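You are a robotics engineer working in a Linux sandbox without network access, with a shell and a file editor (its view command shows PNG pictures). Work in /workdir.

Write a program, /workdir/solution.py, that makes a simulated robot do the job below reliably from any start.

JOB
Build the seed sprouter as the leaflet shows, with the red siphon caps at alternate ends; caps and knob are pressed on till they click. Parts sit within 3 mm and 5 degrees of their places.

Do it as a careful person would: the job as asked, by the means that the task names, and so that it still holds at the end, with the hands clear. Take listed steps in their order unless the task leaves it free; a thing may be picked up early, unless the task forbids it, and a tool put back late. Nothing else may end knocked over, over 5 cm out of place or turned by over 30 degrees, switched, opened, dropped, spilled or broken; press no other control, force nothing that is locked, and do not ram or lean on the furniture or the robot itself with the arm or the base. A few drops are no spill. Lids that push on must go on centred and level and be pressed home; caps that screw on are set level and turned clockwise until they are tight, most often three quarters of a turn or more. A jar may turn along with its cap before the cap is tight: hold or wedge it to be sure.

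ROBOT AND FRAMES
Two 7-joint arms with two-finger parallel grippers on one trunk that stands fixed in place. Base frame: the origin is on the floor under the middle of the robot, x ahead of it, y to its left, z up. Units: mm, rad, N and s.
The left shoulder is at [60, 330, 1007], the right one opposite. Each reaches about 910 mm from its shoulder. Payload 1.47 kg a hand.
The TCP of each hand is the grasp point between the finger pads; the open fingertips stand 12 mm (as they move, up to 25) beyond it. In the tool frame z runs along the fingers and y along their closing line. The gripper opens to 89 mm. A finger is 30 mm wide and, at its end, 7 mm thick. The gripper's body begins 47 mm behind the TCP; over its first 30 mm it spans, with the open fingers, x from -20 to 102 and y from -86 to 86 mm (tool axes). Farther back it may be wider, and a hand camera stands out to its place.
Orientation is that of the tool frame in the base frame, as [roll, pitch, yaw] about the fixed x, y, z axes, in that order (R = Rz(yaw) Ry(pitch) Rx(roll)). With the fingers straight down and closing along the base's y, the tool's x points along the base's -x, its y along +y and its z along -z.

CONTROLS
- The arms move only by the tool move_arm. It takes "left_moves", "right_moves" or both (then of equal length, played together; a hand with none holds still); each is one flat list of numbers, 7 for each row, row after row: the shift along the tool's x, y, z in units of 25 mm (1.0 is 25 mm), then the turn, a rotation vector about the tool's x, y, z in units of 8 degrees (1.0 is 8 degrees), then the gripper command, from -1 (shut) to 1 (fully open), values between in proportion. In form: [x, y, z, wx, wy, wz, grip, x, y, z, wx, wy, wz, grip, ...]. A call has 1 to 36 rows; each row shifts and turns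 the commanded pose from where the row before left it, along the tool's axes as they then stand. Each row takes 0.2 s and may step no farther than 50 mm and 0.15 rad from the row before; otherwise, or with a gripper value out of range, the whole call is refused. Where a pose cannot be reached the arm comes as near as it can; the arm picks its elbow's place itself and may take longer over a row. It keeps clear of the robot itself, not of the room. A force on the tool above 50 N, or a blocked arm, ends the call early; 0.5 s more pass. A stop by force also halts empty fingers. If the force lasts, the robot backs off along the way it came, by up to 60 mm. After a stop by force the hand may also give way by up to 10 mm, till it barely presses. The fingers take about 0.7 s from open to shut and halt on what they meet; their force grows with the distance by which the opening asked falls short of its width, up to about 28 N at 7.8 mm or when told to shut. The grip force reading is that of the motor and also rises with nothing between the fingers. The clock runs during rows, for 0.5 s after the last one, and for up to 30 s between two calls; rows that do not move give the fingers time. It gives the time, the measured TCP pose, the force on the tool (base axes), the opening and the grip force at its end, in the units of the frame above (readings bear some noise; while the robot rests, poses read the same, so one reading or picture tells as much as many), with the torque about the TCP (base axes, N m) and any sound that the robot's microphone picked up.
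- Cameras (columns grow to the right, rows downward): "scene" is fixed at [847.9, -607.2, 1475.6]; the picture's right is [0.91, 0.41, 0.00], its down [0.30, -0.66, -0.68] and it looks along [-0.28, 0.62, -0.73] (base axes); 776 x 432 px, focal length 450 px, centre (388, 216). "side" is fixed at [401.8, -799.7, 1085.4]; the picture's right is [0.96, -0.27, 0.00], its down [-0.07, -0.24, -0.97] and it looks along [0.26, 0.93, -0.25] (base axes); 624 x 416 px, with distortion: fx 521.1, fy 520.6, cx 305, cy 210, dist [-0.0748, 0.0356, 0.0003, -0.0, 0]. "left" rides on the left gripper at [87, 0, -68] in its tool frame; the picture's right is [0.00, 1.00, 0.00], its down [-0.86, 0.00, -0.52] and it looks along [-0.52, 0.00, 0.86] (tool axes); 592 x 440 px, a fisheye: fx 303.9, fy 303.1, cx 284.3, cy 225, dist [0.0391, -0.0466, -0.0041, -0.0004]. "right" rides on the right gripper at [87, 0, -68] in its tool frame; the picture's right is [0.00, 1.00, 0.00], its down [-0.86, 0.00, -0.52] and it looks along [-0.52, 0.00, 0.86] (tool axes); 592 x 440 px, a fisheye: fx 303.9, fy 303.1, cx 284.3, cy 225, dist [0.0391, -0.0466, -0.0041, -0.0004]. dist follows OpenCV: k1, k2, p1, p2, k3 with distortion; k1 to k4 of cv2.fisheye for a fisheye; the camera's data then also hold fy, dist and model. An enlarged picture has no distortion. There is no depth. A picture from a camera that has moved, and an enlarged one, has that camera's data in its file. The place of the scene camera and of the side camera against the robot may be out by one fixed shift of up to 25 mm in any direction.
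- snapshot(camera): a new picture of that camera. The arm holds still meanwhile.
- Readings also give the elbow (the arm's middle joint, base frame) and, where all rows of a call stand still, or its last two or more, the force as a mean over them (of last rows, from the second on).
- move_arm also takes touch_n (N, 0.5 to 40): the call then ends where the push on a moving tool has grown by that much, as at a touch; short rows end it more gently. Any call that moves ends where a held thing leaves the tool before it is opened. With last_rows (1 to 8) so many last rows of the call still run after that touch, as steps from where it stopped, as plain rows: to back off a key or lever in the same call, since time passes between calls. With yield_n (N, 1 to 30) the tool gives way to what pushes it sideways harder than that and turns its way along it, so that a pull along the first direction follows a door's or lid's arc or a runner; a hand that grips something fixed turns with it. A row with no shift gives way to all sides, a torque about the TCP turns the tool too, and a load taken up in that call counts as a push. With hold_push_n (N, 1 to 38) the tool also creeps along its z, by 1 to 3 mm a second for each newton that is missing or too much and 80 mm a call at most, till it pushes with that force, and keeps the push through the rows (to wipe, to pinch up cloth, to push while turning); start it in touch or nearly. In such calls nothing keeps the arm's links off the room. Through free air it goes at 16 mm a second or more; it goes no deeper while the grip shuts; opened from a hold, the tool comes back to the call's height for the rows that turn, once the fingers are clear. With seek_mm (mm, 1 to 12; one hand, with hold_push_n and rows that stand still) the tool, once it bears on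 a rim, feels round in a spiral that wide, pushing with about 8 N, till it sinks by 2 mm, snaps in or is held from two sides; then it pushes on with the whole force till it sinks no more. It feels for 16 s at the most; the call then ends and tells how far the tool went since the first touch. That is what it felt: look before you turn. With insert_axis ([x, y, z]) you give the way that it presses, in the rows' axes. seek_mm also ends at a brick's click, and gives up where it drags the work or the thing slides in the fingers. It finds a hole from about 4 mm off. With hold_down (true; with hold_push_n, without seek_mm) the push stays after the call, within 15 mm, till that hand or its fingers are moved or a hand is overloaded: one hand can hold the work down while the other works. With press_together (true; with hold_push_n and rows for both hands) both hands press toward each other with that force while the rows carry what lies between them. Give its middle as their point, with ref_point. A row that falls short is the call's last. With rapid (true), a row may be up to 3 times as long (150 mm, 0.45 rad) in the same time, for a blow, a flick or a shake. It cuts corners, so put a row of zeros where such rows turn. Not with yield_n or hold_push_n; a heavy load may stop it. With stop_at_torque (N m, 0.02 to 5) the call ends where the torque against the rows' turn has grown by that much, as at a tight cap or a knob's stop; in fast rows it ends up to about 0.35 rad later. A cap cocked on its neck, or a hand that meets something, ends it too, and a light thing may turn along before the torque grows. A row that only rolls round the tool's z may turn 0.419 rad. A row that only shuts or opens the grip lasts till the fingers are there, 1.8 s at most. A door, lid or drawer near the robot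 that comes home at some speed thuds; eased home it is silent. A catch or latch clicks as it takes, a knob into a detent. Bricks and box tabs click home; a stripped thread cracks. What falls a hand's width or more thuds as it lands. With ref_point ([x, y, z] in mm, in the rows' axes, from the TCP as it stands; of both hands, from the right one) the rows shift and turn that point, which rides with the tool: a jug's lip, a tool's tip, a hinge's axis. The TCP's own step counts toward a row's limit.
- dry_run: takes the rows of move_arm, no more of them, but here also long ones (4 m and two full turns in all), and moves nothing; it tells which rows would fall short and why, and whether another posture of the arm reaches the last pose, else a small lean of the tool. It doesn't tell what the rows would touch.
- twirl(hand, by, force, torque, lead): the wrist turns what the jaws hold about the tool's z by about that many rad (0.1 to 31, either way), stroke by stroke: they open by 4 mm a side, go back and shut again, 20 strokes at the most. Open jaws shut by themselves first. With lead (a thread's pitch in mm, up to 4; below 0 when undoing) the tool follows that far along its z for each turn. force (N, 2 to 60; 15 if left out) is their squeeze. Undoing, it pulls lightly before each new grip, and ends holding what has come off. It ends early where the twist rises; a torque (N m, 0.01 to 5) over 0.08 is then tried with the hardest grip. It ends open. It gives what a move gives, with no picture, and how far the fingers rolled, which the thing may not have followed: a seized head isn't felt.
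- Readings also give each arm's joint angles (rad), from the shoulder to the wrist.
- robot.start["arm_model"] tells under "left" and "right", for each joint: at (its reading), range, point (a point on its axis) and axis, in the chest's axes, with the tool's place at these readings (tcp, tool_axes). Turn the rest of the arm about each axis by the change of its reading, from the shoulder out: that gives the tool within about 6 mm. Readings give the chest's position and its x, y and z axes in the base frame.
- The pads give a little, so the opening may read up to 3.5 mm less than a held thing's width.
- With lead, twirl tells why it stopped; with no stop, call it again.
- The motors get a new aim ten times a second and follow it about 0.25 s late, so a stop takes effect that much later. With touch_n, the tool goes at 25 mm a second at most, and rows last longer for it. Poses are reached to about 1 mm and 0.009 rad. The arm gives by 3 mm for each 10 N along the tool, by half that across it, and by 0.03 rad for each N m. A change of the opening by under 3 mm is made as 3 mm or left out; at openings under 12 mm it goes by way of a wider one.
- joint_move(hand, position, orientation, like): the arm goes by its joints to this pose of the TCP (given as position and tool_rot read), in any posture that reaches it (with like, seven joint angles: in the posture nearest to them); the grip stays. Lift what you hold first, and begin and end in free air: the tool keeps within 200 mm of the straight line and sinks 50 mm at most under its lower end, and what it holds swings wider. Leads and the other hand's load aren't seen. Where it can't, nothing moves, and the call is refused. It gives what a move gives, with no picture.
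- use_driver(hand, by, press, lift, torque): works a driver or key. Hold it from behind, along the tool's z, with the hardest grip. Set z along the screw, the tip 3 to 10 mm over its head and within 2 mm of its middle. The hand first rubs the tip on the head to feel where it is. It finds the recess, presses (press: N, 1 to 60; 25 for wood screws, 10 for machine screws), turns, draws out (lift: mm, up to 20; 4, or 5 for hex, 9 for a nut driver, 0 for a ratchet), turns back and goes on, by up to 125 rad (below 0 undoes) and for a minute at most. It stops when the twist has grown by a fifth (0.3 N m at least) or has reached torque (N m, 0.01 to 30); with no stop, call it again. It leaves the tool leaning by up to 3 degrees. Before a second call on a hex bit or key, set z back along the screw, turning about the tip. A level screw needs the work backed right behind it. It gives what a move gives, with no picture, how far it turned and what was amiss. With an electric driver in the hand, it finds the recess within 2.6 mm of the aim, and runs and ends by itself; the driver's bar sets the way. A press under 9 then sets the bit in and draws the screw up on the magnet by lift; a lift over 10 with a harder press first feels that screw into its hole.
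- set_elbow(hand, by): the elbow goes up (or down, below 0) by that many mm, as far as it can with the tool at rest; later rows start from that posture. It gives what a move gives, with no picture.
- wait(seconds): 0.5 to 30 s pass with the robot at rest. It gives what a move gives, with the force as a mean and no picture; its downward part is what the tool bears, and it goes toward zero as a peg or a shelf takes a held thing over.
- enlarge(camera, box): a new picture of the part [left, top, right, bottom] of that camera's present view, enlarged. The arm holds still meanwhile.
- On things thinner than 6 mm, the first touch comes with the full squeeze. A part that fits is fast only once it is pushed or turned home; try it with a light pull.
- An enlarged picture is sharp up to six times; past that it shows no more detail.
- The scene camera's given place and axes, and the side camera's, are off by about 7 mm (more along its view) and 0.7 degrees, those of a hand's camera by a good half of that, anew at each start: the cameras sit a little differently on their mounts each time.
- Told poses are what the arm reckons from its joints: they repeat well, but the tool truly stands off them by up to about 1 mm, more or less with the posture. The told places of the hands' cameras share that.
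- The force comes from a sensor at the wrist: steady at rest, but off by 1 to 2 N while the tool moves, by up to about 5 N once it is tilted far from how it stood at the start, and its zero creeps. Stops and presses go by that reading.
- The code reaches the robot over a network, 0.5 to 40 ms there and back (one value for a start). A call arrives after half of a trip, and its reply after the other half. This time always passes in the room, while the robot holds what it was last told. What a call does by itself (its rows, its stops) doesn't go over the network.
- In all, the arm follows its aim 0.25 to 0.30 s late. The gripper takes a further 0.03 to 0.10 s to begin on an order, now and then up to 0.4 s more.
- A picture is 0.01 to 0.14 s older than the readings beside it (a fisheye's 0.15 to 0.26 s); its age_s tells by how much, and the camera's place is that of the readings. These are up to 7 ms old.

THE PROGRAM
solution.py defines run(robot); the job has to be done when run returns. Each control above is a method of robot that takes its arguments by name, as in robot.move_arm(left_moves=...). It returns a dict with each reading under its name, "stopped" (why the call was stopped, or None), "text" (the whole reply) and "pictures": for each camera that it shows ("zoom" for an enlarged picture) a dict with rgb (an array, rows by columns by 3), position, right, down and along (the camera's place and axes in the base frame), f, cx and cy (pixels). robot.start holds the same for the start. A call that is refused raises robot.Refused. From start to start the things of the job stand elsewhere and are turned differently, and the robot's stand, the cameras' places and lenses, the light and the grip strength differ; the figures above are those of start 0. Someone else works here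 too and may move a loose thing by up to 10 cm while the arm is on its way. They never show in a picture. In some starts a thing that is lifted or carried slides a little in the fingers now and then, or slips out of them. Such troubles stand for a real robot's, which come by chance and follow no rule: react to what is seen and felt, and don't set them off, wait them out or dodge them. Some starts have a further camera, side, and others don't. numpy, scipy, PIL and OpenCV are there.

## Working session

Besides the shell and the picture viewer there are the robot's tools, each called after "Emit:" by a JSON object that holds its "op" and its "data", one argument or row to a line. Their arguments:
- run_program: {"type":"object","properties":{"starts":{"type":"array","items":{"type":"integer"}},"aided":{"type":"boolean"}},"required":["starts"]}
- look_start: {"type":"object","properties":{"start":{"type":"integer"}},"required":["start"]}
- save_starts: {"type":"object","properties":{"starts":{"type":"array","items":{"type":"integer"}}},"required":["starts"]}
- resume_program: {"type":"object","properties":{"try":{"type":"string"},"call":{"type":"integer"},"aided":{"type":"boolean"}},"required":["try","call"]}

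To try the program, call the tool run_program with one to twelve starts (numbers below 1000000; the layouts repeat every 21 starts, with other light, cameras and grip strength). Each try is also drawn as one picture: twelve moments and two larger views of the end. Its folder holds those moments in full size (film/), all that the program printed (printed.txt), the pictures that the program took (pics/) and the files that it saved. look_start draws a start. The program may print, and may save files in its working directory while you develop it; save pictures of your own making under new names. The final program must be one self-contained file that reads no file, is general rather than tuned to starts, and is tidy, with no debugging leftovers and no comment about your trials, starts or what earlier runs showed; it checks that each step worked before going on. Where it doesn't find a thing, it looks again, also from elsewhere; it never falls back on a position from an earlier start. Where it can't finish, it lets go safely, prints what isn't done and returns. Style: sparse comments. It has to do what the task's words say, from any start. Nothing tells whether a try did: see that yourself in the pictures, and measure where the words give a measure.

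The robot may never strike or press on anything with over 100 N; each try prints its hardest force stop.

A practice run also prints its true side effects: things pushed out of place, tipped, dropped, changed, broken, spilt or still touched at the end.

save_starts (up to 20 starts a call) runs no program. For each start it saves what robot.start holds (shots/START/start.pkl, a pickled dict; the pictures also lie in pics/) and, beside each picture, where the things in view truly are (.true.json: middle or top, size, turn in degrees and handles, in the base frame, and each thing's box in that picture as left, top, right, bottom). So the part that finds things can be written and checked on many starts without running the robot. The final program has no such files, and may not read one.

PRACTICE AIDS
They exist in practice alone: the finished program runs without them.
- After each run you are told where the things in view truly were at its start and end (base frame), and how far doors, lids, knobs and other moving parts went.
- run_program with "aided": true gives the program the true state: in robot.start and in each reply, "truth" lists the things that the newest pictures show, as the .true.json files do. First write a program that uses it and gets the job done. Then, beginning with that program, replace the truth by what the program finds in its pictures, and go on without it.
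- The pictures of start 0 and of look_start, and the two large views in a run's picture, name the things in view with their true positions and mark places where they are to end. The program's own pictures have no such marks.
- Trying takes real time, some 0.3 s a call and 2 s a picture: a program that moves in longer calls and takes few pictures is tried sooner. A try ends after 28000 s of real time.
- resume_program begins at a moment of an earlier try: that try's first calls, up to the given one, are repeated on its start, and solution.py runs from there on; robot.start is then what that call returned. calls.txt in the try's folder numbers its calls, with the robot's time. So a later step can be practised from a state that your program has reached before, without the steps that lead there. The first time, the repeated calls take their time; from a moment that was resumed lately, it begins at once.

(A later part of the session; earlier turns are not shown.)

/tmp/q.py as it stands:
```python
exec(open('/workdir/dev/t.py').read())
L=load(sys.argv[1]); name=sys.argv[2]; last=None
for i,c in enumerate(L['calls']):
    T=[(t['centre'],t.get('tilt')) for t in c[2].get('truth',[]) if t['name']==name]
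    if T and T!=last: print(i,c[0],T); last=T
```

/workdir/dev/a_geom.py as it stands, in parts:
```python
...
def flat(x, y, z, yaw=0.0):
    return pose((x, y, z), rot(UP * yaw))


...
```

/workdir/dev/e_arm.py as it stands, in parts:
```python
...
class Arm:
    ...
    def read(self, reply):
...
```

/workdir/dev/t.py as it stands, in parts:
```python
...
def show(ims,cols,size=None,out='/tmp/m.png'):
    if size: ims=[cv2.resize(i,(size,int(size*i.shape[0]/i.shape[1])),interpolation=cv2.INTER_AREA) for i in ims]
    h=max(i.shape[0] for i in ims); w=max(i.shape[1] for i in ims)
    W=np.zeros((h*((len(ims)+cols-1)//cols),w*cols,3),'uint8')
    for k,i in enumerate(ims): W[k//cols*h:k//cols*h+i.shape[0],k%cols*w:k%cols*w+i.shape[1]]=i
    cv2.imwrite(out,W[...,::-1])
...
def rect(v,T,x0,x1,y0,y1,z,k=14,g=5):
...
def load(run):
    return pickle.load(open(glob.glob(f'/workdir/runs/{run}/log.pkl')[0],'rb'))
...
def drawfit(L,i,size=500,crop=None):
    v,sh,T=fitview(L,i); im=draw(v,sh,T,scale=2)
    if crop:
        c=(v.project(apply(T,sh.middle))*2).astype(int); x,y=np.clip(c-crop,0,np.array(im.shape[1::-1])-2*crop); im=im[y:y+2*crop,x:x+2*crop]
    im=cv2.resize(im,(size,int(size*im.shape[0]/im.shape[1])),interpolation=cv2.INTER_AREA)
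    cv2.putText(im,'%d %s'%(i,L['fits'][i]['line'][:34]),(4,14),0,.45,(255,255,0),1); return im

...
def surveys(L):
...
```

```bash
cd /workdir; grep -v " move " runs/049_start179/notes.txt | awk '$1>170' | grep -v survey | cut -c1-130 | head -30; python3 /tmp/q.py 049_start179 'siphon cap' | tail -8 | cut -c1-150;  grep -v " move " runs/049_start183/notes.txt | grep "DROP\|TROUBLE\|fallen" | cut -c1-130 | head -14; grep -v " move " runs/049_start191/notes.txt | awk '$1>140' | grep -v survey | cut -c1-130 | head -12; python3 /tmp/q.py 049_start191 'divider' | tail -2 | cut -c1-150
```

```text
172 refit siphon cap 0 0.53 20 [612.8 -88.3 797.3] [-0.1 0.3 -1.3 -0.1 0.1 0.0] <28>
175 felt -0.14 797.21 [-0.6 0.4 0.7]
177 gripped 18.70 [0.0 0.9 0.1] [-0.2 0.1 -0.1 0.1 0.1 0.2]
178 TROUBLE the fingers missed the siphon cap
186 unwind right [-0.2 0.1 -0.3 0.1 0.0 -0.3] [0.0 0.0 0.0 0.0 0.0 0.0 0.0] None
196 find_stack 0.51 [573.7 -100.0 791.9]
196 fallen ((0.33 [611.0 -87.1 799.4]))
200 sides 1.30 [31.3 13.4] 15.89
200 refit siphon cap 0 0.55 27 [611.2 -87.2 798.7] [0.1 -0.1 -0.8 -0.2 0.4 -0.0] <29>
204 refit siphon cap 0 0.38 19 [611.3 -88.8 798.8] [0.1 -1.6 0.1 0.2 -0.1 0.0] <30>
204 take siphon cap left 8.04 [598.2 -88.8 828.7]
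206 refit siphon cap 0 0.42 10 [612.4 -87.8 799.4] [1.2 1.1 0.6 -0.1 0.0 0.0] <31>
208 TROUBLE the fingers did not come down beside the siphon cap
211 unwind left [-0.3 -0.0 0.5 -0.1 -0.2 -0.0] [0.0 0.0 0.0 0.0 0.0 0.0 0.0] None
226 find_stack 0.52 [574.4 -100.1 791.8]
226 fallen ((0.31 [611.6 -87.8 799.6]))
230 sides 1.36 [32.1 14.9] 16.47
230 refit siphon cap 0 0.57 27 [611.6 -88.4 798.9] [-0.1 -0.6 -0.6 -0.1 0.2 -0.0] <32>
234 refit siphon cap 0 0.36 18 [611.8 -90.1 798.9] [0.2 -1.8 -0.0 0.2 -0.0 0.0] <33>
234 take siphon cap left 0.03 [614.3 -81.0 827.1]
236 refit siphon cap 0 0.30 15 [611.5 -90.5 799.0] [-0.3 -0.4 0.1 0.0 0.0 -0.0] <34>
239 felt -2.09 796.89 [-0.2 0.5 0.6]
241 gripped 20.30 [-0.1 0.2 -0.5] [0.3 -0.3 -0.1 -0.0 -0.4 0.1]
242 TROUBLE the fingers missed the siphon cap
259 find_stack 0.49 [571.2 -98.0 791.9]
259 fallen ((0.32 [609.2 -87.1 799.9]))
263 sides 1.37 [32.9 15.0] 14.38
263 refit siphon cap 0 0.58 27 [609.8 -87.7 799.0] [0.6 -0.6 -0.9 -0.0 0.4 0.0] <35>
265 refit siphon cap 0 0.54 28 [609.6 -88.1 798.7] [-0.2 -0.3 -0.4 -0.0 -0.1 -0.0] <36>
265 take siphon cap right 7.90 [610.2 -85.7 828.6]
176 move_arm [([555.0, 175.0, 764.0], 0), ([636.0, 28.0, 764.0], 0), ([611.0, -88.0, 805.0], 0)]
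207 move_arm [([555.0, 175.0, 764.0], 0), ([636.0, 28.0, 764.0], 0), ([612.0, -88.0, 805.0], 0)]
208 move_arm [([555.0, 175.0, 764.0], 0), ([636.0, 28.0, 764.0], 0), ([612.0, -89.0, 805.0], 0)]
240 move_arm [([555.0, 175.0, 764.0], 0), ([636.0, 28.0, 764.0], 0), ([610.0, -88.0, 805.0], 0)]
270 move_arm [([555.0, 175.0, 764.0], 0), ([636.0, 28.0, 764.0], 0), ([609.0, -88.0, 805.0], 0)]
271 move_arm [([555.0, 175.0, 764.0], 0), ([636.0, 28.0, 764.0], 0), ([607.0, -88.0, 805.0], 0)]
303 move_arm [([555.0, 175.0, 764.0], 0), ([636.0, 28.0, 764.0], 0), ([605.0, -88.0, 805.0], 0)]
336 move_arm [([555.0, 175.0, 764.0], 0), ([636.0, 28.0, 764.0], 0), ([603.0, -87.0, 805.0], 0)]
86 DROP seed tray 13 [532.3 -59.5 867.0]
88 TROUBLE dropped seed tray
105 fallen ((0.55 [593.0 -14.6 795.9]))
163 DROP siphon cap 4 [578.0 -5.0 879.6]
165 TROUBLE dropped siphon cap
181 fallen ()
193 DROP siphon cap 16 [624.9 28.1 879.5]
195 TROUBLE dropped siphon cap
212 fallen ((0.12 [621.3 28.5 798.1]) (0.13 [619.1 21.1 807.7]))
221 fallen ((0.10 [611.2 37.3 801.6]) (0.12 [620.8 29.4 800.5]) (0.09 [610.2 21.0 802.2]) (0.10 [618.8 22.8 809.5]))
271 TROUBLE the stack is not where it was seen
292 fallen ((0.49 [586.7 -19.4 790.8]))
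302 fallen ((0.53 [585.9 -20.2 792.0]))
393 DROP seed tray 4 [679.2 355.4 817.0]
143 check seed tray 0.76 149 [0.3 -0.0 -0.2 -0.2 -0.2 -0.1] <18>
145 refit divider 0 0.75 61 [733.1 -150.6 755.3] [-0.2 -0.2 -0.6 -1.5 0.5 0.2] <19>
145 take divider right 7.92 [729.6 -150.5 793.7]
148 refit divider 0 0.76 58 [733.4 -150.4 755.6] [0.1 -0.4 0.4 -0.2 -0.2 -0.0] <20>
151 gripped 2.90 [-0.4 -0.1 0.4] [-0.4 0.1 -0.4 0.2 0.2 0.0]
153 DROP divider 7 [610.0 27.1 888.8]
155 TROUBLE dropped divider
171 find_stack 0.50 [578.2 77.5 791.8]
171 fallen ((0.27 [585.2 30.4 802.0]) (0.52 [581.6 36.8 815.3]))
174 on lid 0.34
177 refit divider 1 0.72 39 [582.1 36.7 814.3] [0.0 -0.1 -1.1 -0.3 1.2 -0.2] <21>
177 TROUBLE no grasp serves for the divider
151 move_arm [([734.0, -151.0, 793.0], 0), ([734.0, -195.0, 768.0], 0), ([734.0, -240.0, 768.0], 0)]
152 move_arm [([582.0, 37.0, 815.0], 87), ([734.0, -195.0, 768.0], 0), ([734.0, -240.0, 768.0], 0)]
```

```bash
cd /workdir; cat > /tmp/w.py <<'E'
exec(open('/workdir/dev/t.py').read())
ims=[]
L=load('049_start179'); ims+=[drawfit(L,29,400),drawfit(L,34,400)]
L=load('049_start191'); ims+=[drawfit(L,21,400)]
L=load('049_start183'); arms,S=surveys(L)
call,V,truth=[s for s in S if s[0]>200][0]
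tgt=(587,-22,800)
for v in sorted(V,key=lambda v:np.linalg.norm(v.eye[:2]-np.array(tgt[:2])))[:3]:
    ims.append(rect(v,flat(*tgt),-100,100,-100,100,0,k=2,g=1000))
print([t for t in truth if t['name']=='siphon cap'])
show(ims,3)
E
python3 /tmp/w.py
```

```text
[{'name': 'siphon cap', 'centre': [617.0, 40.0, 837.0], 'size': [16.0, 16.0, 16.0], 'yaw': 108.0, 'tilt': 0, 'foot_top_z': [829.0, 845.0]}, {'name': 'siphon cap', 'centre': [610.0, 381.0, 764.0], 'size': [16.0, 16.0, 16.0], 'yaw': 125.0, 'tilt': 0, 'foot_top_z': [756.0, 772.0]}, {'name': 'siphon cap', 'centre': [590.0, 321.0, 764.0], 'size': [16.0, 16.0, 16.0], 'yaw': 77.0, 'tilt': 0, 'foot_top_z': [756.0, 772.0]}]
```

View /tmp/m.png

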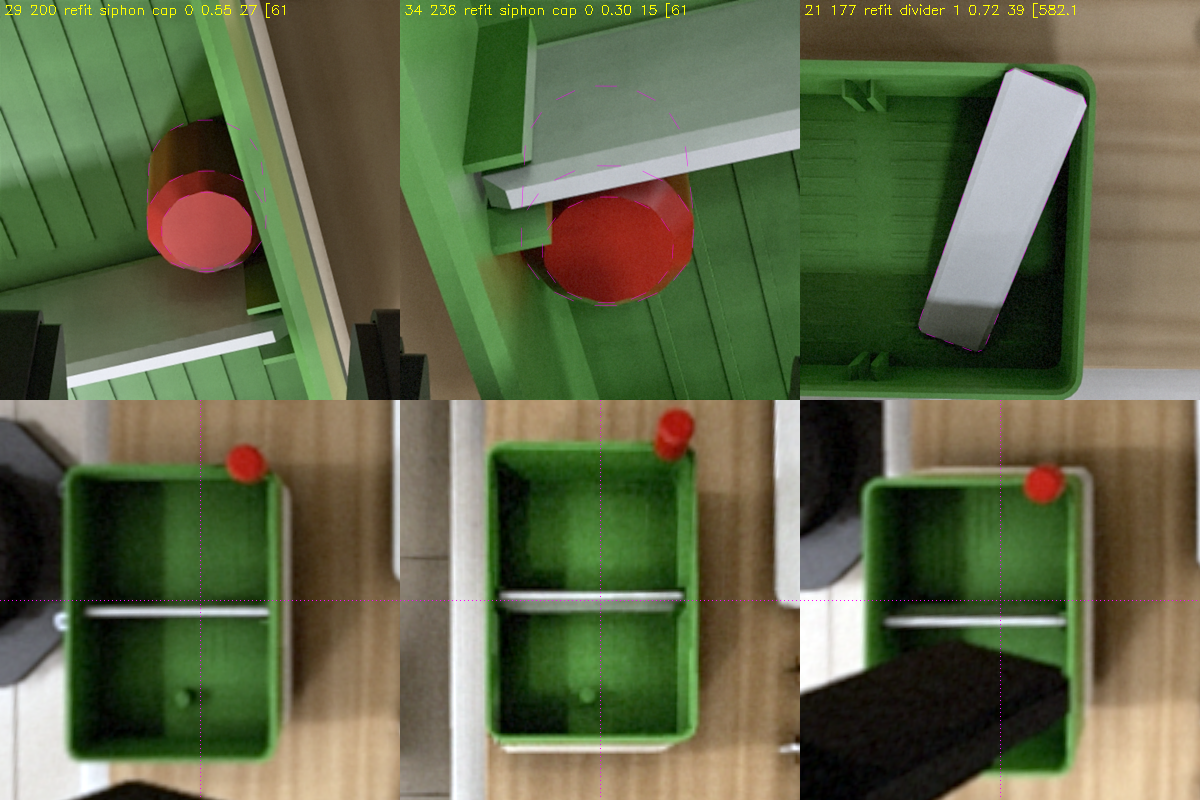

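```bash
cd /workdir; ls; ls dev; cat dev/build.sh; wc -l dev/[a-g]_*.py; ls runs | tail -15
```

```text
__pycache__
dev
pics
runs
shots
solution.py
start0
a_geom.py
b_shapes.py
base0.py
build.sh
c_vision.py
collect.py
d_survey.py
e_arm.py
ends.py
exp.sh
f_plan.py
g_job.py
judge.py
layouts0.pkl
layouts1.pkl
mont.py
plan_test.py
res.sh
slides.py
slips.py
stress.py
survey_test.py
t.py
tracer.py
#!/bin/bash
# build.sh [final]
cd /workdir
if [ "$1" = final ]; then cat dev/[a-h]_*.py | grep -v '#dbg$' > solution.py; else cat dev/[a-h]_*.py dev/tracer.py > solution.py; fi
python3 -m py_compile solution.py && wc solution.py
   89 dev/a_geom.py
  170 dev/b_shapes.py
  191 dev/c_vision.py
  232 dev/d_survey.py
  203 dev/e_arm.py
  349 dev/f_plan.py
  563 dev/g_job.py
 1797 total
046_start168
047_start175
048_start176
049_start178
049_start179
049_start180
049_start181
049_start183
049_start184
049_start185
049_start186
049_start187
049_start189
049_start190
049_start191
```

```bash
cd /workdir; cat dev/g_job.py
```

```text
# The job.

OVERLOOKS = np.array([(-110, -340), (-10, -220), (-110, -80), (-110, 80), (0, 200), (-110, 340), (0, 450)])
DITHER = ((0, 0, 0), (0, 0, 0), (1.3, 0, 0), (-1.3, 0, 0), (0, 1.3, 0), (0, -1.3, 0))
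SLIDES = ((-5, 0, 0), (5, 0, 0), (-5, 0, 5), (0, 0, 5), (5, 0, 5))
GOOD_FIT, LIFT = 0.28, 15.0


class Job:
    def __init__(self, robot):
        self.robot = robot
        self.arms = [Arm(robot, "right"), Arm(robot, "left")]
        self.scene = Scene()
        self.done = []
        self.doubtful = []

    # Moving.

    def go(self, arm, T):
        if not arm.load and arm.gap > arm.opening + 20:
            arm.grip(arm.opening)
        way = self.scene.route(arm, T) if self.scene.board is not None else arm.sweep(arm.aim, T)
        if arm.follow(way):
            raise Trouble(f"the {arm.name} hand was stopped on its way")

    def go_home(self, arm):
        if np.linalg.norm(arm.aim[:3, 3] - arm.home[:3, 3]) > 20:
            try:
                self.go(arm, arm.home)
            except Trouble:
                if arm.stopped or arm.tcp[2, 3] < self.scene.skyline() + 70:
                    raise
                arm.unwind()
        if arm.skew.max() > 0.5:
            arm.unwind()

    def travel(self, arm, T):
        for other in self.arms:
            if other is not arm or arm.skew[[0, 2]].max() > 1.5 and not arm.load:
                self.go_home(other)
        self.go(arm, T)

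    def clear_pose(self, arm, *poses):
        """The pose nearest above one of those given in which the hand is in reach and well clear of things."""
        for T, rise in itertools.product(poses, range(0, 250, 10)):
            P = arm.within_reach(raised(T, rise))
            if arm.strain(P) < 1 and gaps(arm.volume(P), self.scene.obstacles(arm.load)).min() > 10:
                return P
        raise Trouble("there is no place to look from")

    def other(self, arm):
        return self.arms[arm is self.arms[0]]

    def nearer_arm(self, xy):
        return min(self.arms, key=lambda arm: np.linalg.norm(arm.shoulder[:2] - xy))

    # Looking.

    def overlook(self, xy):
        arm = self.nearer_arm(xy)
        R = hand_down(180, 31)
        arm.opening = OPEN
        self.travel(arm, arm.within_reach(pose((*xy, 1130) - R @ arm.mount[:3, 3], R)))
        if not arm.calibrated:
            arm.calibrated = arm.calibrate()
        return arm.look()

    def survey(self):
        """Looks the table over, twice if need be, and finds the stack and the parts that are still to be fitted."""
        scene, views = self.scene, []
        wanted = Counter([BASIN, *ORDER]) - Counter(self.done)
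        if scene.board is None:
            for arm in self.arms:
                self.go_home(arm)
            views = [self.overlook((600, 300)), self.overlook((600, -200))]
            scene.board = find_board(views)
        for places in (OVERLOOKS, OVERLOOKS[::-1] * (-1, 1) - (110, 70)):
            for x, y in places:
                xy = apply(scene.board, (x, y, 0))[:2]
                if all(np.linalg.norm(view.eye[:2] - xy) > 60 for view in views):
                    views.append(self.overlook(xy))
            if scene.stack:
                scene.top = find_stack(views, scene.stack[-1], scene.top)
            cloth = find_cloth(views, scene.board)
            found = find_parts(views, scene.board, cloth, wanted, scene.stack_box() if scene.stack else None)
            if scene.stack:
                kind = ORDER[len(self.done) - 1]
                found = find_fallen(views, kind, scene.top, scene.seats(kind)[0][2, 3], scene.stack_boxes()[1:]) + found
            if not wanted - Counter(fit.shape.kind for fit in found):
                break
        found.sort(key=lambda fit: (sum(np.linalg.norm(fit.pose[:2, 3] - xy) < 12 for xy in self.doubtful), -fit.score))
        scene.cloth = GRID[cloth]
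        scene.loose = [Part(fit.shape, fit.pose) for kind, count in wanted.items()
                       for fit in [fit for fit in found if fit.shape.kind is kind][:count]]
        note("survey", scene.board[:3, 3], [(f.shape.name, f.pose[:3, 3].round(), f.score) for f in found])  #dbg
        if not scene.holders:
            scene.holders = [(at_height(part.pose, scene.ground + 4), np.array([6.0, 38, 4]))
                             for part in scene.loose if part.shape is DIVIDER]
        if scene.stack and ORDER[len(self.done) - 1] is DIVIDER:
            self.search_lid()

    def search_lid(self):
        """Looks from close by for a divider on the lid, which doesn't show from afar."""
        scene = self.scene
        for lid in scene.nearest(LID):
            view = self.look_closely(self.nearer_arm(lid.centre[:2]), lid, hand_down(180, 20), margin=30)
            for fit in find_on_lid(view, lid.pose, scene.stack_boxes()):
                twins = [part for part in scene.nearest(DIVIDER) if np.linalg.norm((part.pose - fit.pose)[:2, 3]) < 35]
                scene.loose = [*scene.without(*twins).loose, Part(fit.shape, fit.pose)]

    def ground(self, arm):
        """The board's height as this arm knows it, and how uncertain that is."""
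        if arm.ground is None:
            return self.scene.ground, 1.3 if self.scene.stack else 2.5
        return arm.ground, 0.4

    def refit(self, arm, part, view):
        """Measures a loose part in a close picture."""
        shape, (ground, doubt) = part.shape, self.ground(arm)
        boxes = self.scene.loose_boxes(part) + self.scene.stack_boxes()
        if abs(part.pose[2, 3] - ground) > 7 or self.scene.carrier(part):
            ground, doubt = part.pose[2, 3], 3
        if shape.round and not part.known:
            fit = fit_round(view, shape.kind, part.pose[:2, 3], ground, doubt, boxes)
        elif tilt_of(part.pose) > 5 and not shape.round or self.scene.astray(part):
            fit = Fit([view], shape, part.pose, spread(8, 5, 4, 5), CLOSE, boxes)
        else:
            trust = spread(8, doubt, 0.5, 5 if len(shape.turns) < 3 else 0.5)
            fit = Fit([view], shape, flat(*part.pose[:2, 3], ground, yaw_of(part.pose)), trust, CLOSE, boxes)
        if fit.score < 0.6 and not (shape.round or shape is DIVIDER or part.known):
            fit = max(fit, fit_leaning([view], shape, part.pose, boxes, CLOSE), key=lambda fit: fit.score)
        note("refit", shape.name, fit.shape.kind.ways.index(fit.shape), fit.score, fit.count, fit.pose[:3, 3], offset(part.pose, fit.pose) * DEG, view=view, fit=fit)  #dbg
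        if fit.score < (GOOD_FIT if shape.round or shape is DIVIDER else 0.43):
            self.doubtful.append(part.pose[:2, 3])
            raise Trouble(f"the {shape.name} is not where it was seen")
        part.shape, part.pose = fit.shape, fit.pose
        if shape is TRAY and not part.known:
            sign = post_end(view, part.pose)
            note("post", sign)  #dbg
            part.known = abs(sign) > 0.12
            if sign < 0:
                part.pose = part.pose @ flat(0, 0, 0, np.pi)
        else:
            part.known = True

    def look_closely(self, arm, part, R, aside=0.0, margin=14.0):
        """A picture of a loose part from close by, with the hand's axes at R; of a stray divider from the side."""
        shape = part.shape
        top = part.centre + UP * shape.height / 2
        distance = 60 if shape.round else 85 if shape is DIVIDER else 125
        arm.opening = shape.opening if shape.round else 60 if shape is DIVIDER else OPEN
        sideways = 60 * self.scene.astray(part) * np.sign(R[:, 1] @ (top - arm.shoulder))
        back = aside + 12 * (not shape.round), sideways, distance
        self.travel(arm, self.clear_pose(arm, *(pose(top - axes @ back, axes) for axes in (R, hand_down(180, 20)))))
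        return arm.look(shape.corners(part.pose), margin)

    def look_at_stack(self, arm, near):
        """A picture from a place near a pose from which the stack's top shows past the load."""
        scene = self.scene
        rim = apply(scene.top, np.c_[outline(68, 48, 0, 0, 8, 6), np.full(28, scene.stack[-1].height)])
        best = -1, None
        for x, y, z in itertools.product((0, -40, -80, 40), (0, -60, 60, -120, 120), (0, 40)):
            T = raised(shifted(near, unit(near[:3, :2].T * (1, 1, 0)).T @ (x, y)), z)
            safe = not arm.load or not (x or y) or scene.over_board(T @ arm.held, 30)
            if safe and arm.strain(T) < 0.97 and gaps(arm.volume(T), scene.obstacles(arm.load)).min() > 8:
                view = arm.view(arm.lens, T)
                seen = view.shows(view.project(rim), 25) & ~view.hidden(rim, view.hand)
                best = max(best, (seen.mean() - np.linalg.norm((x, y, z)) / 400, T), key=lambda option: option[0])
        self.travel(arm, near if best[1] is None else best[1])
        return arm.look(rim, 10)

    def fit_top(self, arm, view):
        scene, (ground, doubt) = self.scene, self.ground(arm)
        guess = flat(*scene.top[:2, 3], ground + scene.stack_height(), yaw_of(scene.top))
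        fit = Fit([view], scene.stack[-1], guess, spread(5, doubt + 0.3, 0.3, 3), CLOSE[1:])
        note("stack", scene.stack[-1].name, fit.score, fit.count, fit.pose[:3, 3], offset(scene.top, fit.pose) * DEG, view=view, fit=fit)  #dbg
        if fit.score > 0.4:
            scene.top = flat(*fit.pose[:3, 3], yaw_of(fit.pose))
            if arm.axis is None or np.linalg.norm(arm.axis - scene.top[:2, 3]) > 6:
                arm.axis = scene.top[:2, 3] - scene.lean
            scene.lean = scene.top[:2, 3] - arm.axis
        return fit.score > 0.4

    def measure_load(self, arm, suspicious=False):
        """Measures how the held part sits between the pads; a small slide needs clear evidence."""
        shape = arm.load.shape
        if not arm.holds(shape):
            raise Trouble(f"the {shape.name} slipped out of the fingers")
        guess, small = arm.tcp @ arm.held, shape.half[0] < 20
        view = arm.look(shape.corners(guess), 6) if small else arm.look()
        view.hand = hand_boxes(arm.tcp, shape.width - 1)
        pinch = pose((0, 0, 7 - TIP)) @ arm.held
        firm, loose = (seen_from(pinch, np.diag(np.r_[x, 0.4, z, np.radians([0.7, pitch, 0.7])] ** -2.0))
                       for x, z, pitch in ((0.7, 0.3, 0.8), (4, 4, 9)))
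        # In the shade of the pads a small part shows its outline, but not its colour.
        model = copy.copy(shape)
        model.colour = "any" if shape.round else shape.colour
        moved = [Fit([view], model, guess, loose, (10, 7, 5, 3, 1.5, 1))]
        moved += [Fit([view], model, guess, loose, (6, 4, 2, 1.5, 1), start=arm.tcp @ pose(slide) @ arm.held, tries=40)
                  for slide in SLIDES if small]
        fits = Fit([view], model, guess, firm, (2, 1.5, 1)), max(moved, key=lambda fit: fit.merit)
        for fit in fits: note("load", shape.name, fit.score, fit.merit, fit.count, arm.gap, offset(np.eye(4), pose((0, 0, 7 - TIP)) @ inv(arm.tcp) @ fit.pose @ inv(arm.held) @ pose((0, 0, TIP - 7))) * DEG, view=view, fit=fit)  #dbg
        if shape.kind is not DIVIDER and max(fit.score for fit in fits) < 0.22:
            raise Trouble(f"the {shape.name} is not held as planned")
        slid = fits[1].merit > fits[0].merit * (1 if suspicious else 1.2) + 2
        if slid: note("SLID")  #dbg
        arm.held = inv(arm.tcp) @ fits[int(slid)].pose

    # Taking up and putting down.

    def grasp(self, arm, part, G):
        """Pinches a part with the tool at G in its frame, and lifts it.

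        Beside a low part the fingers feel for the ground; beside cloth they creep in from the free side.
        """
        scene, shape, rise = self.scene, part.shape, 30
        note("take", shape.name, arm.name, 180 - tilt_of(part.pose @ G), (part.pose @ G)[:3, 3])  #dbg
        along = unit((part.pose @ G)[:3, 0] * (1, 1, 0))
        aside = 16 * along * np.sign(along @ scene.off_cloth(part))
        arm.opening = shape.width + 8 if aside.any() else shape.opening
        self.travel(arm, shifted(part.pose @ G, aside + UP * rise))
        view = arm.look() if shape.half[0] > 20 else arm.look(shape.corners(part.pose), 6)
        self.refit(arm, part, view)
        T = part.pose @ G
        arm.align(shifted(T, aside + UP * rise), 0.8)
        low = shape.round or shape in (LID, FLAT_DIVIDER)
        if arm.lower(rise - 8 * low, 6, 5):
            raise Trouble(f"the fingers did not come down beside the {shape.name}")
        if shape is FLAT_DIVIDER:
            arm.lower(18, 3, 1.5)
            arm.shift(-UP * 2.5)
        elif low:
            depth = lowest_tip(T) - part.pose[2, 3] - (LID.height if shape is LID else 0)
            if not arm.lower(depth + 19, 3, 1.5):
                raise Trouble(f"the {shape.name} does not rest where it seemed to")
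            felt = arm.tcp[2, 3] + depth - T[2, 3]
            note("felt", felt, part.pose[2, 3] + felt, arm.force)  #dbg
            if shape is CAP and scene.on_board(part) and abs(felt) < 6:
                arm.ground = part.pose[2, 3] + felt
                self.refit(arm, part, view)
            T = at_height(part.pose @ G, T[2, 3] + felt)
            for share in (1, 0) if aside.any() else (0,):
                arm.align(shifted(T, aside * share), 0.8, step=3)
        arm.grip(0)
        note("gripped", arm.gap, arm.force, offset(T, arm.tcp) * DEG)  #dbg
        if not arm.holds(shape):
            arm.grip(shape.opening)
            raise Trouble(f"the fingers missed the {shape.name}")
        miss = offset(arm.tcp, part.pose @ G)
        arm.load, arm.held = part, nudge(miss * (1, 0, 1, 0, 1, 0)) @ inv(G)
        if arm.follow([shifted(arm.aim, aside + UP * h) for h in (3, LIFT + 10 * (shape is DIVIDER))], step=10):
            raise Trouble(f"the {shape.name} did not come up")

    def prepare(self, part, targets, regrasp=True):
        """Gets a part ready to be brought to one of the targets; gives the arm, the grasp and the tool's last pose."""
        scene, looked, upright = self.scene, [], regrasp and part.shape.round
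        for attempt in range(16):
            effort, plan = (np.inf, None) if part.toppled and upright else scene.plan(part, targets, self.arms)
            arm, G, P, Q = plan or (self.nearer_arm(part.centre[:2]), None, None, None)
            if arm not in looked or not part.known:
                R = (P @ G)[:3, :3] if plan else hand_down(180, 20)
                self.refit(arm, part, self.look_closely(arm, part, R, 15 * (looked.count(arm) % 3)))
                looked.append(arm)
                continue
            if part.toppled and upright:
                self.tip(part)
                continue
            places = scene.handier_places(part, targets, self.arms, effort) if regrasp and targets and effort > REGRASP else []
            if places:
                self.move(part, places)
                regrasp, looked = False, []
            elif plan:
                return arm, inv(part.pose) @ P @ G, Q @ G
            elif regrasp and self.make_room(part) or self.drag(part, targets):
                looked = []
            else:
                break
        raise Trouble(f"no grasp serves for the {part.shape.name}")

    def placing(self, arm, targets):
        """The handiest of the poses that the held part may take."""
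        shape = arm.load.shape
        obstacles = self.scene.obstacles(arm.load)
        poses = [T @ S for T in targets for S in shape.turns]
        costs = [self.scene.effort(arm, T @ inv(arm.held), shape.opening, 45, obstacles) + 0.03 * (i // len(shape.turns))
                 for i, T in enumerate(poses)]
        if min(costs, default=np.inf) == np.inf:
            raise Trouble(f"the {shape.name} can't be set down as it is held")
        return poses[np.argmin(costs)]

    def let_go(self, arm, rise):
        shape = arm.load.shape
        arm.load = None
        arm.grip(shape.opening)
        arm.shift(UP * rise, step=10)

    def set_down(self, arm, T):
        """Lowers the held part until it touches the board, the tool ending in T, and lets it go."""
        part = arm.load
        arm.align(at_height(T, arm.tcp[2, 3]), 1.0)
        arm.lower(arm.tcp[2, 3] - T[2, 3] + 12)
        if arm.tcp[2, 3] > T[2, 3] + 10:
            self.scene.loose.append(Part(part.shape, T @ arm.held))
            raise Trouble(f"something is in the way of the {part.shape.name}")
        part.pose = arm.tcp @ arm.held
        note("put", part.pose[:3, 3], arm.force)  #dbg
        self.let_go(arm, 35)

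    def move(self, part, places, regrasp=False):
        arm, G, _ = self.prepare(part, places, regrasp)
        self.grasp(arm, part, G)
        Q = self.placing(arm, places)
        self.travel(arm, raised(Q @ inv(arm.held), LIFT))
        self.measure_load(arm)
        self.set_down(arm, Q @ inv(arm.held))
        return arm

    def make_room(self, part):
        """Moves the nearest neighbour away from a part; tells whether there was one."""
        scene, box = self.scene, part.shape.box(part.pose)
        apart = {other: gaps([box], [other.shape.box(other.pose)])[0, 0] for other in scene.loose
                 if other is not part and other.shape is not DIVIDER}
        for other in sorted(apart, key=apart.get):
            places = scene.resting_places(other, self.arms, keep_off=[box]) if apart[other] < 50 else []
            if places and scene.plan(other, places, self.arms)[1]:
                self.move(other, places)
                return True
        return False

    def drag(self, part, targets):
        """Slides a low part, under the shut fingers, to where they can get round it; tells whether that was tried."""
        plan = part.shape not in (*CONTAINERS, DIVIDER) and self.scene.dragging(part, targets, self.arms)
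        if plan:
            arm, T, way = plan
            note("drag", arm.name, T[:3, 3], T[:3, 2], way)  #dbg
            arm.opening = 0
            self.travel(arm, raised(T, 25))
            arm.align(raised(T, 25), 1.5)
            arm.lower(35)
            arm.follow([shifted(arm.aim, v) for v in way[1:]], step=5.1, hold_push_n=5)
            arm.aim = raised(arm.tcp, -3)
            arm.shift(UP * 35, step=10)
            part.pose, part.known = shifted(part.pose, way[-1]), False
        return bool(plan)

    def tip(self, part):
        """Turns a cap or knob that isn't upright by a quarter, or brings it to a place where that can be done."""
        scene = self.scene
        plan = scene.on_board(part) and scene.tipping(part, self.arms)
        if plan:
            arm, A, B = plan
            self.grasp(arm, part, inv(part.pose) @ A)
            self.travel(arm, raised(B, LIFT))
            self.set_down(arm, B)
        else:
            places = (T for T in scene.resting_places(part, self.arms, 24)
                      if scene.without(part).tipping(Part(part.shape, T), self.arms))
            self.move(part, list(itertools.islice(places, 4)))
        part.pose, part.known = flat(*part.centre[:2], scene.ground), False

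    def hand_over(self, part):
        """Takes a divider that lies flat by its edges and passes it to the other hand; gives that hand."""
        giver, G, _ = self.prepare(part, [])
        taker = self.other(giver)
        self.grasp(giver, part, G)
        self.measure_load(giver, True)
        A, D, G = self.scene.meeting(giver, taker)
        self.travel(giver, A)
        taker.opening = DIVIDER.opening + 4
        self.go(taker, A @ D @ G @ pose(-UP * 45))
        guess = giver.tcp @ D
        fit = Fit([taker.look(DIVIDER.corners(guess), 8)], DIVIDER, guess, spread(2, 2, 3, 3), CLOSE[1:],
                  hand_boxes(giver.tcp, giver.gap))
        note("offered", fit.score, fit.count, offset(guess, fit.pose) * DEG, view=taker.look(DIVIDER.corners(guess), 8), fit=fit)  #dbg
        B = (fit.pose if fit.score > GOOD_FIT else guess) @ G
        taker.align(B @ pose(-UP * 20))
        if not giver.holds(FLAT_DIVIDER) or taker.follow([taker.aim @ pose(UP * 20)], step=4, touch_n=5):
            taker.follow([taker.aim @ pose(-UP * 45)], step=10)
            raise Trouble("the divider was not passed on")
        taker.grip(0)
        part.shape, part.pose = DIVIDER, B @ inv(G)
        taker.load, taker.held, giver.load = part, inv(G), None
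        giver.grip(FLAT_DIVIDER.opening)
        giver.follow([giver.aim @ pose(-UP * 50)], step=10)
        self.measure_load(taker, True)
        return taker

    # Fitting.

    def insert(self, arm, T, hover):
        """Lowers the held part onto its seat, the tool ending in T; tells whether it went home."""
        shape = arm.load.shape
        entry = {CAP: 15, DIVIDER: 34, KNOB: 15}.get(shape, 10)
        self.travel(arm, raised(T, hover))
        arm.align(raised(T, hover), 1.0)
        if not arm.holds(shape) or arm.lower(hover - entry, 5, 5):
            return False
        arm.align(raised(T, entry))
        arm.heard = ""

        def seated():
            return arm.tcp[2, 3] - T[2, 3] < (3.5 if shape.round else 2)

        def clicked():
            return "snap" in arm.heard or "click" in arm.heard

        touched = arm.lower(entry + 7, 4, 1.5)
        note("touch", shape.name, arm.tcp[:3, 3] - T[:3, 3], arm.force)  #dbg
        if not (touched and (seated() or arm.press(12 if shape.round else 5, seated))):
            return False
        home = not shape.round or arm.press(34, clicked)
        note("pressed", shape.name, home, arm.tcp[:3, 3] - T[:3, 3], arm.force)  #dbg
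        return home

    def fit_on(self, arm, seen):
        """Sets the held part in its place on the stack, which the arm may just have seen; gives that place."""
        scene, shape = self.scene, arm.load.shape
        hover = {CAP: 45, DIVIDER: 48, KNOB: 28}.get(shape, 30)
        for attempt, dither in enumerate(DITHER):
            Q = self.placing(arm, scene.seats(shape))
            seat, above = inv(scene.top) @ Q, raised(Q @ inv(arm.held), hover)
            if seen and not attempt:
                self.travel(arm, above)
            elif not self.fit_top(arm, self.look_at_stack(arm, above)):
                raise Trouble("the stack is not where it was seen")
            self.measure_load(arm, attempt > 0)
            Q = scene.top @ seat
            T = Q @ inv(arm.held) @ pose(dither)
            if self.insert(arm, T, hover) and arm.holds(shape):
                if shape in (*STACKED, KNOB):
                    plumb = -np.clip(scene.lean, -len(scene.stack), len(scene.stack))
                    note("plumb", plumb)  #dbg
                    Q, scene.lean = shifted(Q, (*plumb, 0)), scene.lean + plumb
                    with contextlib.suppress(Trouble):
                        arm.align(at_height(Q @ inv(arm.held), arm.tcp[2, 3]), 0.4)
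                self.let_go(arm, hover)
                return Q
            note("RETRY")  #dbg
            arm.follow([at_height(arm.aim, T[2, 3] + hover)], step=10)
        raise Trouble(f"the {shape.name} does not go home")

    def check(self, arm, part):
        """Looks whether a part that was let go has stayed on its seat, and notes where it is if not."""
        scene, shape, seat = self.scene, part.shape, part.pose
        before = scene.top, scene.stack
        if shape in STACKED:
            scene.top, scene.stack = seat, [*scene.stack, shape]
            boxes, trust, limit = [], spread(3, 3, 3, 3), 2.8
        else:
            boxes, trust, limit = scene.stack_boxes()[1:], spread(2, 1.5, 1, 1), 4.5
        for rise in (20, 60):
            view = self.look_at_stack(arm, raised(arm.aim, rise))
            fit = Fit([view], shape, seat, trust, CLOSE[2:], boxes)
            note("check", shape.name, fit.score, fit.count, offset(seat, fit.pose) * DEG, view=view, fit=fit)  #dbg
            if fit.score > 0.2 and max(fit.pose[2, 3] - seat[2, 3], tilt_of(fit.pose)) < limit:
                return True
        scene.top, scene.stack = before
        if fit.score < GOOD_FIT:
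            raise Trouble(f"the {shape.name} did not stay in its place")
        part.pose = fit.pose
        return False

    # The steps.

    def pick_out(self):
        """Puts caps and knobs that have fallen into other loose parts back on the board."""
        for part in self.scene.loose:
            if part.shape.round and self.scene.carrier(part):
                self.move(part, self.scene.resting_places(part, self.arms))

    def set_up_basin(self):
        scene = self.scene
        basin = next((part for part in scene.loose if part.shape is BASIN), None)
        if not basin:
            raise Trouble("the drip basin is not in sight")
        site, in_way = scene.building_site(basin, self.arms)
        for part in in_way:
            self.move(part, scene.resting_places(part, self.arms, keep_off=[BASIN.box(site)]))
        arm = self.move(basin, [site], True)
        self.refit(arm, basin, self.look_closely(arm, basin, arm.aim[:3, :3]))
        if tilt_of(basin.pose) > 3 or np.linalg.norm(basin.pose[:2, 3] - site[:2, 3]) > 15:
            raise Trouble("the drip basin does not stand in its place")
        scene.loose.remove(basin)
        scene.board = at_height(scene.board, basin.pose[2, 3] - BOARD.height)
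        scene.stack, scene.top = [BASIN], flat(*basin.pose[:3, 3], yaw_of(basin.pose))

    def add(self, shape):
        scene = self.scene
        part = next(iter(scene.nearest(shape)), None)
        if not part:
            raise Trouble(f"no {shape.name} is in sight")
        for _ in range(2):
            if part.shape is FLAT_DIVIDER:
                arm, seen = self.hand_over(part), False
            else:
                arm, G, T = self.prepare(part, scene.seats(shape))
                seen = shape in STACKED and self.fit_top(arm, self.look_at_stack(arm, raised(T, 60)))
                self.grasp(arm, part, G)
            part.pose = self.fit_on(arm, seen)
            scene.loose.remove(part)
            if self.check(arm, part):
                scene.divided = shape in (DIVIDER, CAP)
                return
            scene.loose.append(part)
        raise Trouble(f"the {shape.name} does not stay in its place")

    def put_away(self, arm):
        """Frees a hand of its load, wherever that sits between the fingers, just above the board."""
        with contextlib.suppress(Trouble):
            Q = self.placing(arm, self.scene.resting_places(arm.load, [arm], 12))
            self.travel(arm, raised(Q @ inv(arm.held), 25))
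        arm.lower(lowest_tip(arm.tcp) - self.scene.ground + 8)
        self.let_go(arm, 35)

    def free_hands(self):
        for arm in self.arms:
            if arm.gap < 1.2:
                arm.load = None
            with contextlib.suppress(Trouble):
                if arm.aim[2, 3] < 1000:
                    arm.follow([arm.within_reach(raised(arm.aim, 40))], step=10)
            if arm.load:
                self.put_away(arm)

    def build(self):
        steps = [BASIN, *ORDER]
        failures, known = 0, False
        while len(self.done) < len(steps):
            shape = steps[len(self.done)]
            try:
                if not known:
                    self.free_hands()
                    self.survey()
                known = False
                self.pick_out()
                if shape is BASIN:
                    self.set_up_basin()
                else:
                    self.add(shape)
                self.done.append(shape)
                self.scene.failed, failures, known = [], 0, True
            except (Trouble, self.robot.Refused) as trouble:
                note("TROUBLE", trouble)  #dbg
                print("trouble:", trouble)  #dbg
                self.scene.failed += [arm.aim for arm in self.arms]
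                failures += 1
                if failures > 6:
                    left = ", ".join(shape.name for shape in steps[len(self.done):])
                    print(f"Stopped, as {trouble}. Not fitted: {left}.")
                    return

    def withdraw(self):
        for step in (self.free_hands, self.free_hands, *(functools.partial(self.go_home, arm) for arm in self.arms)):
            with contextlib.suppress(Trouble, self.robot.Refused):
                step()


def run(robot):
    job = Job(robot)
    job.build()
    job.withdraw()
```

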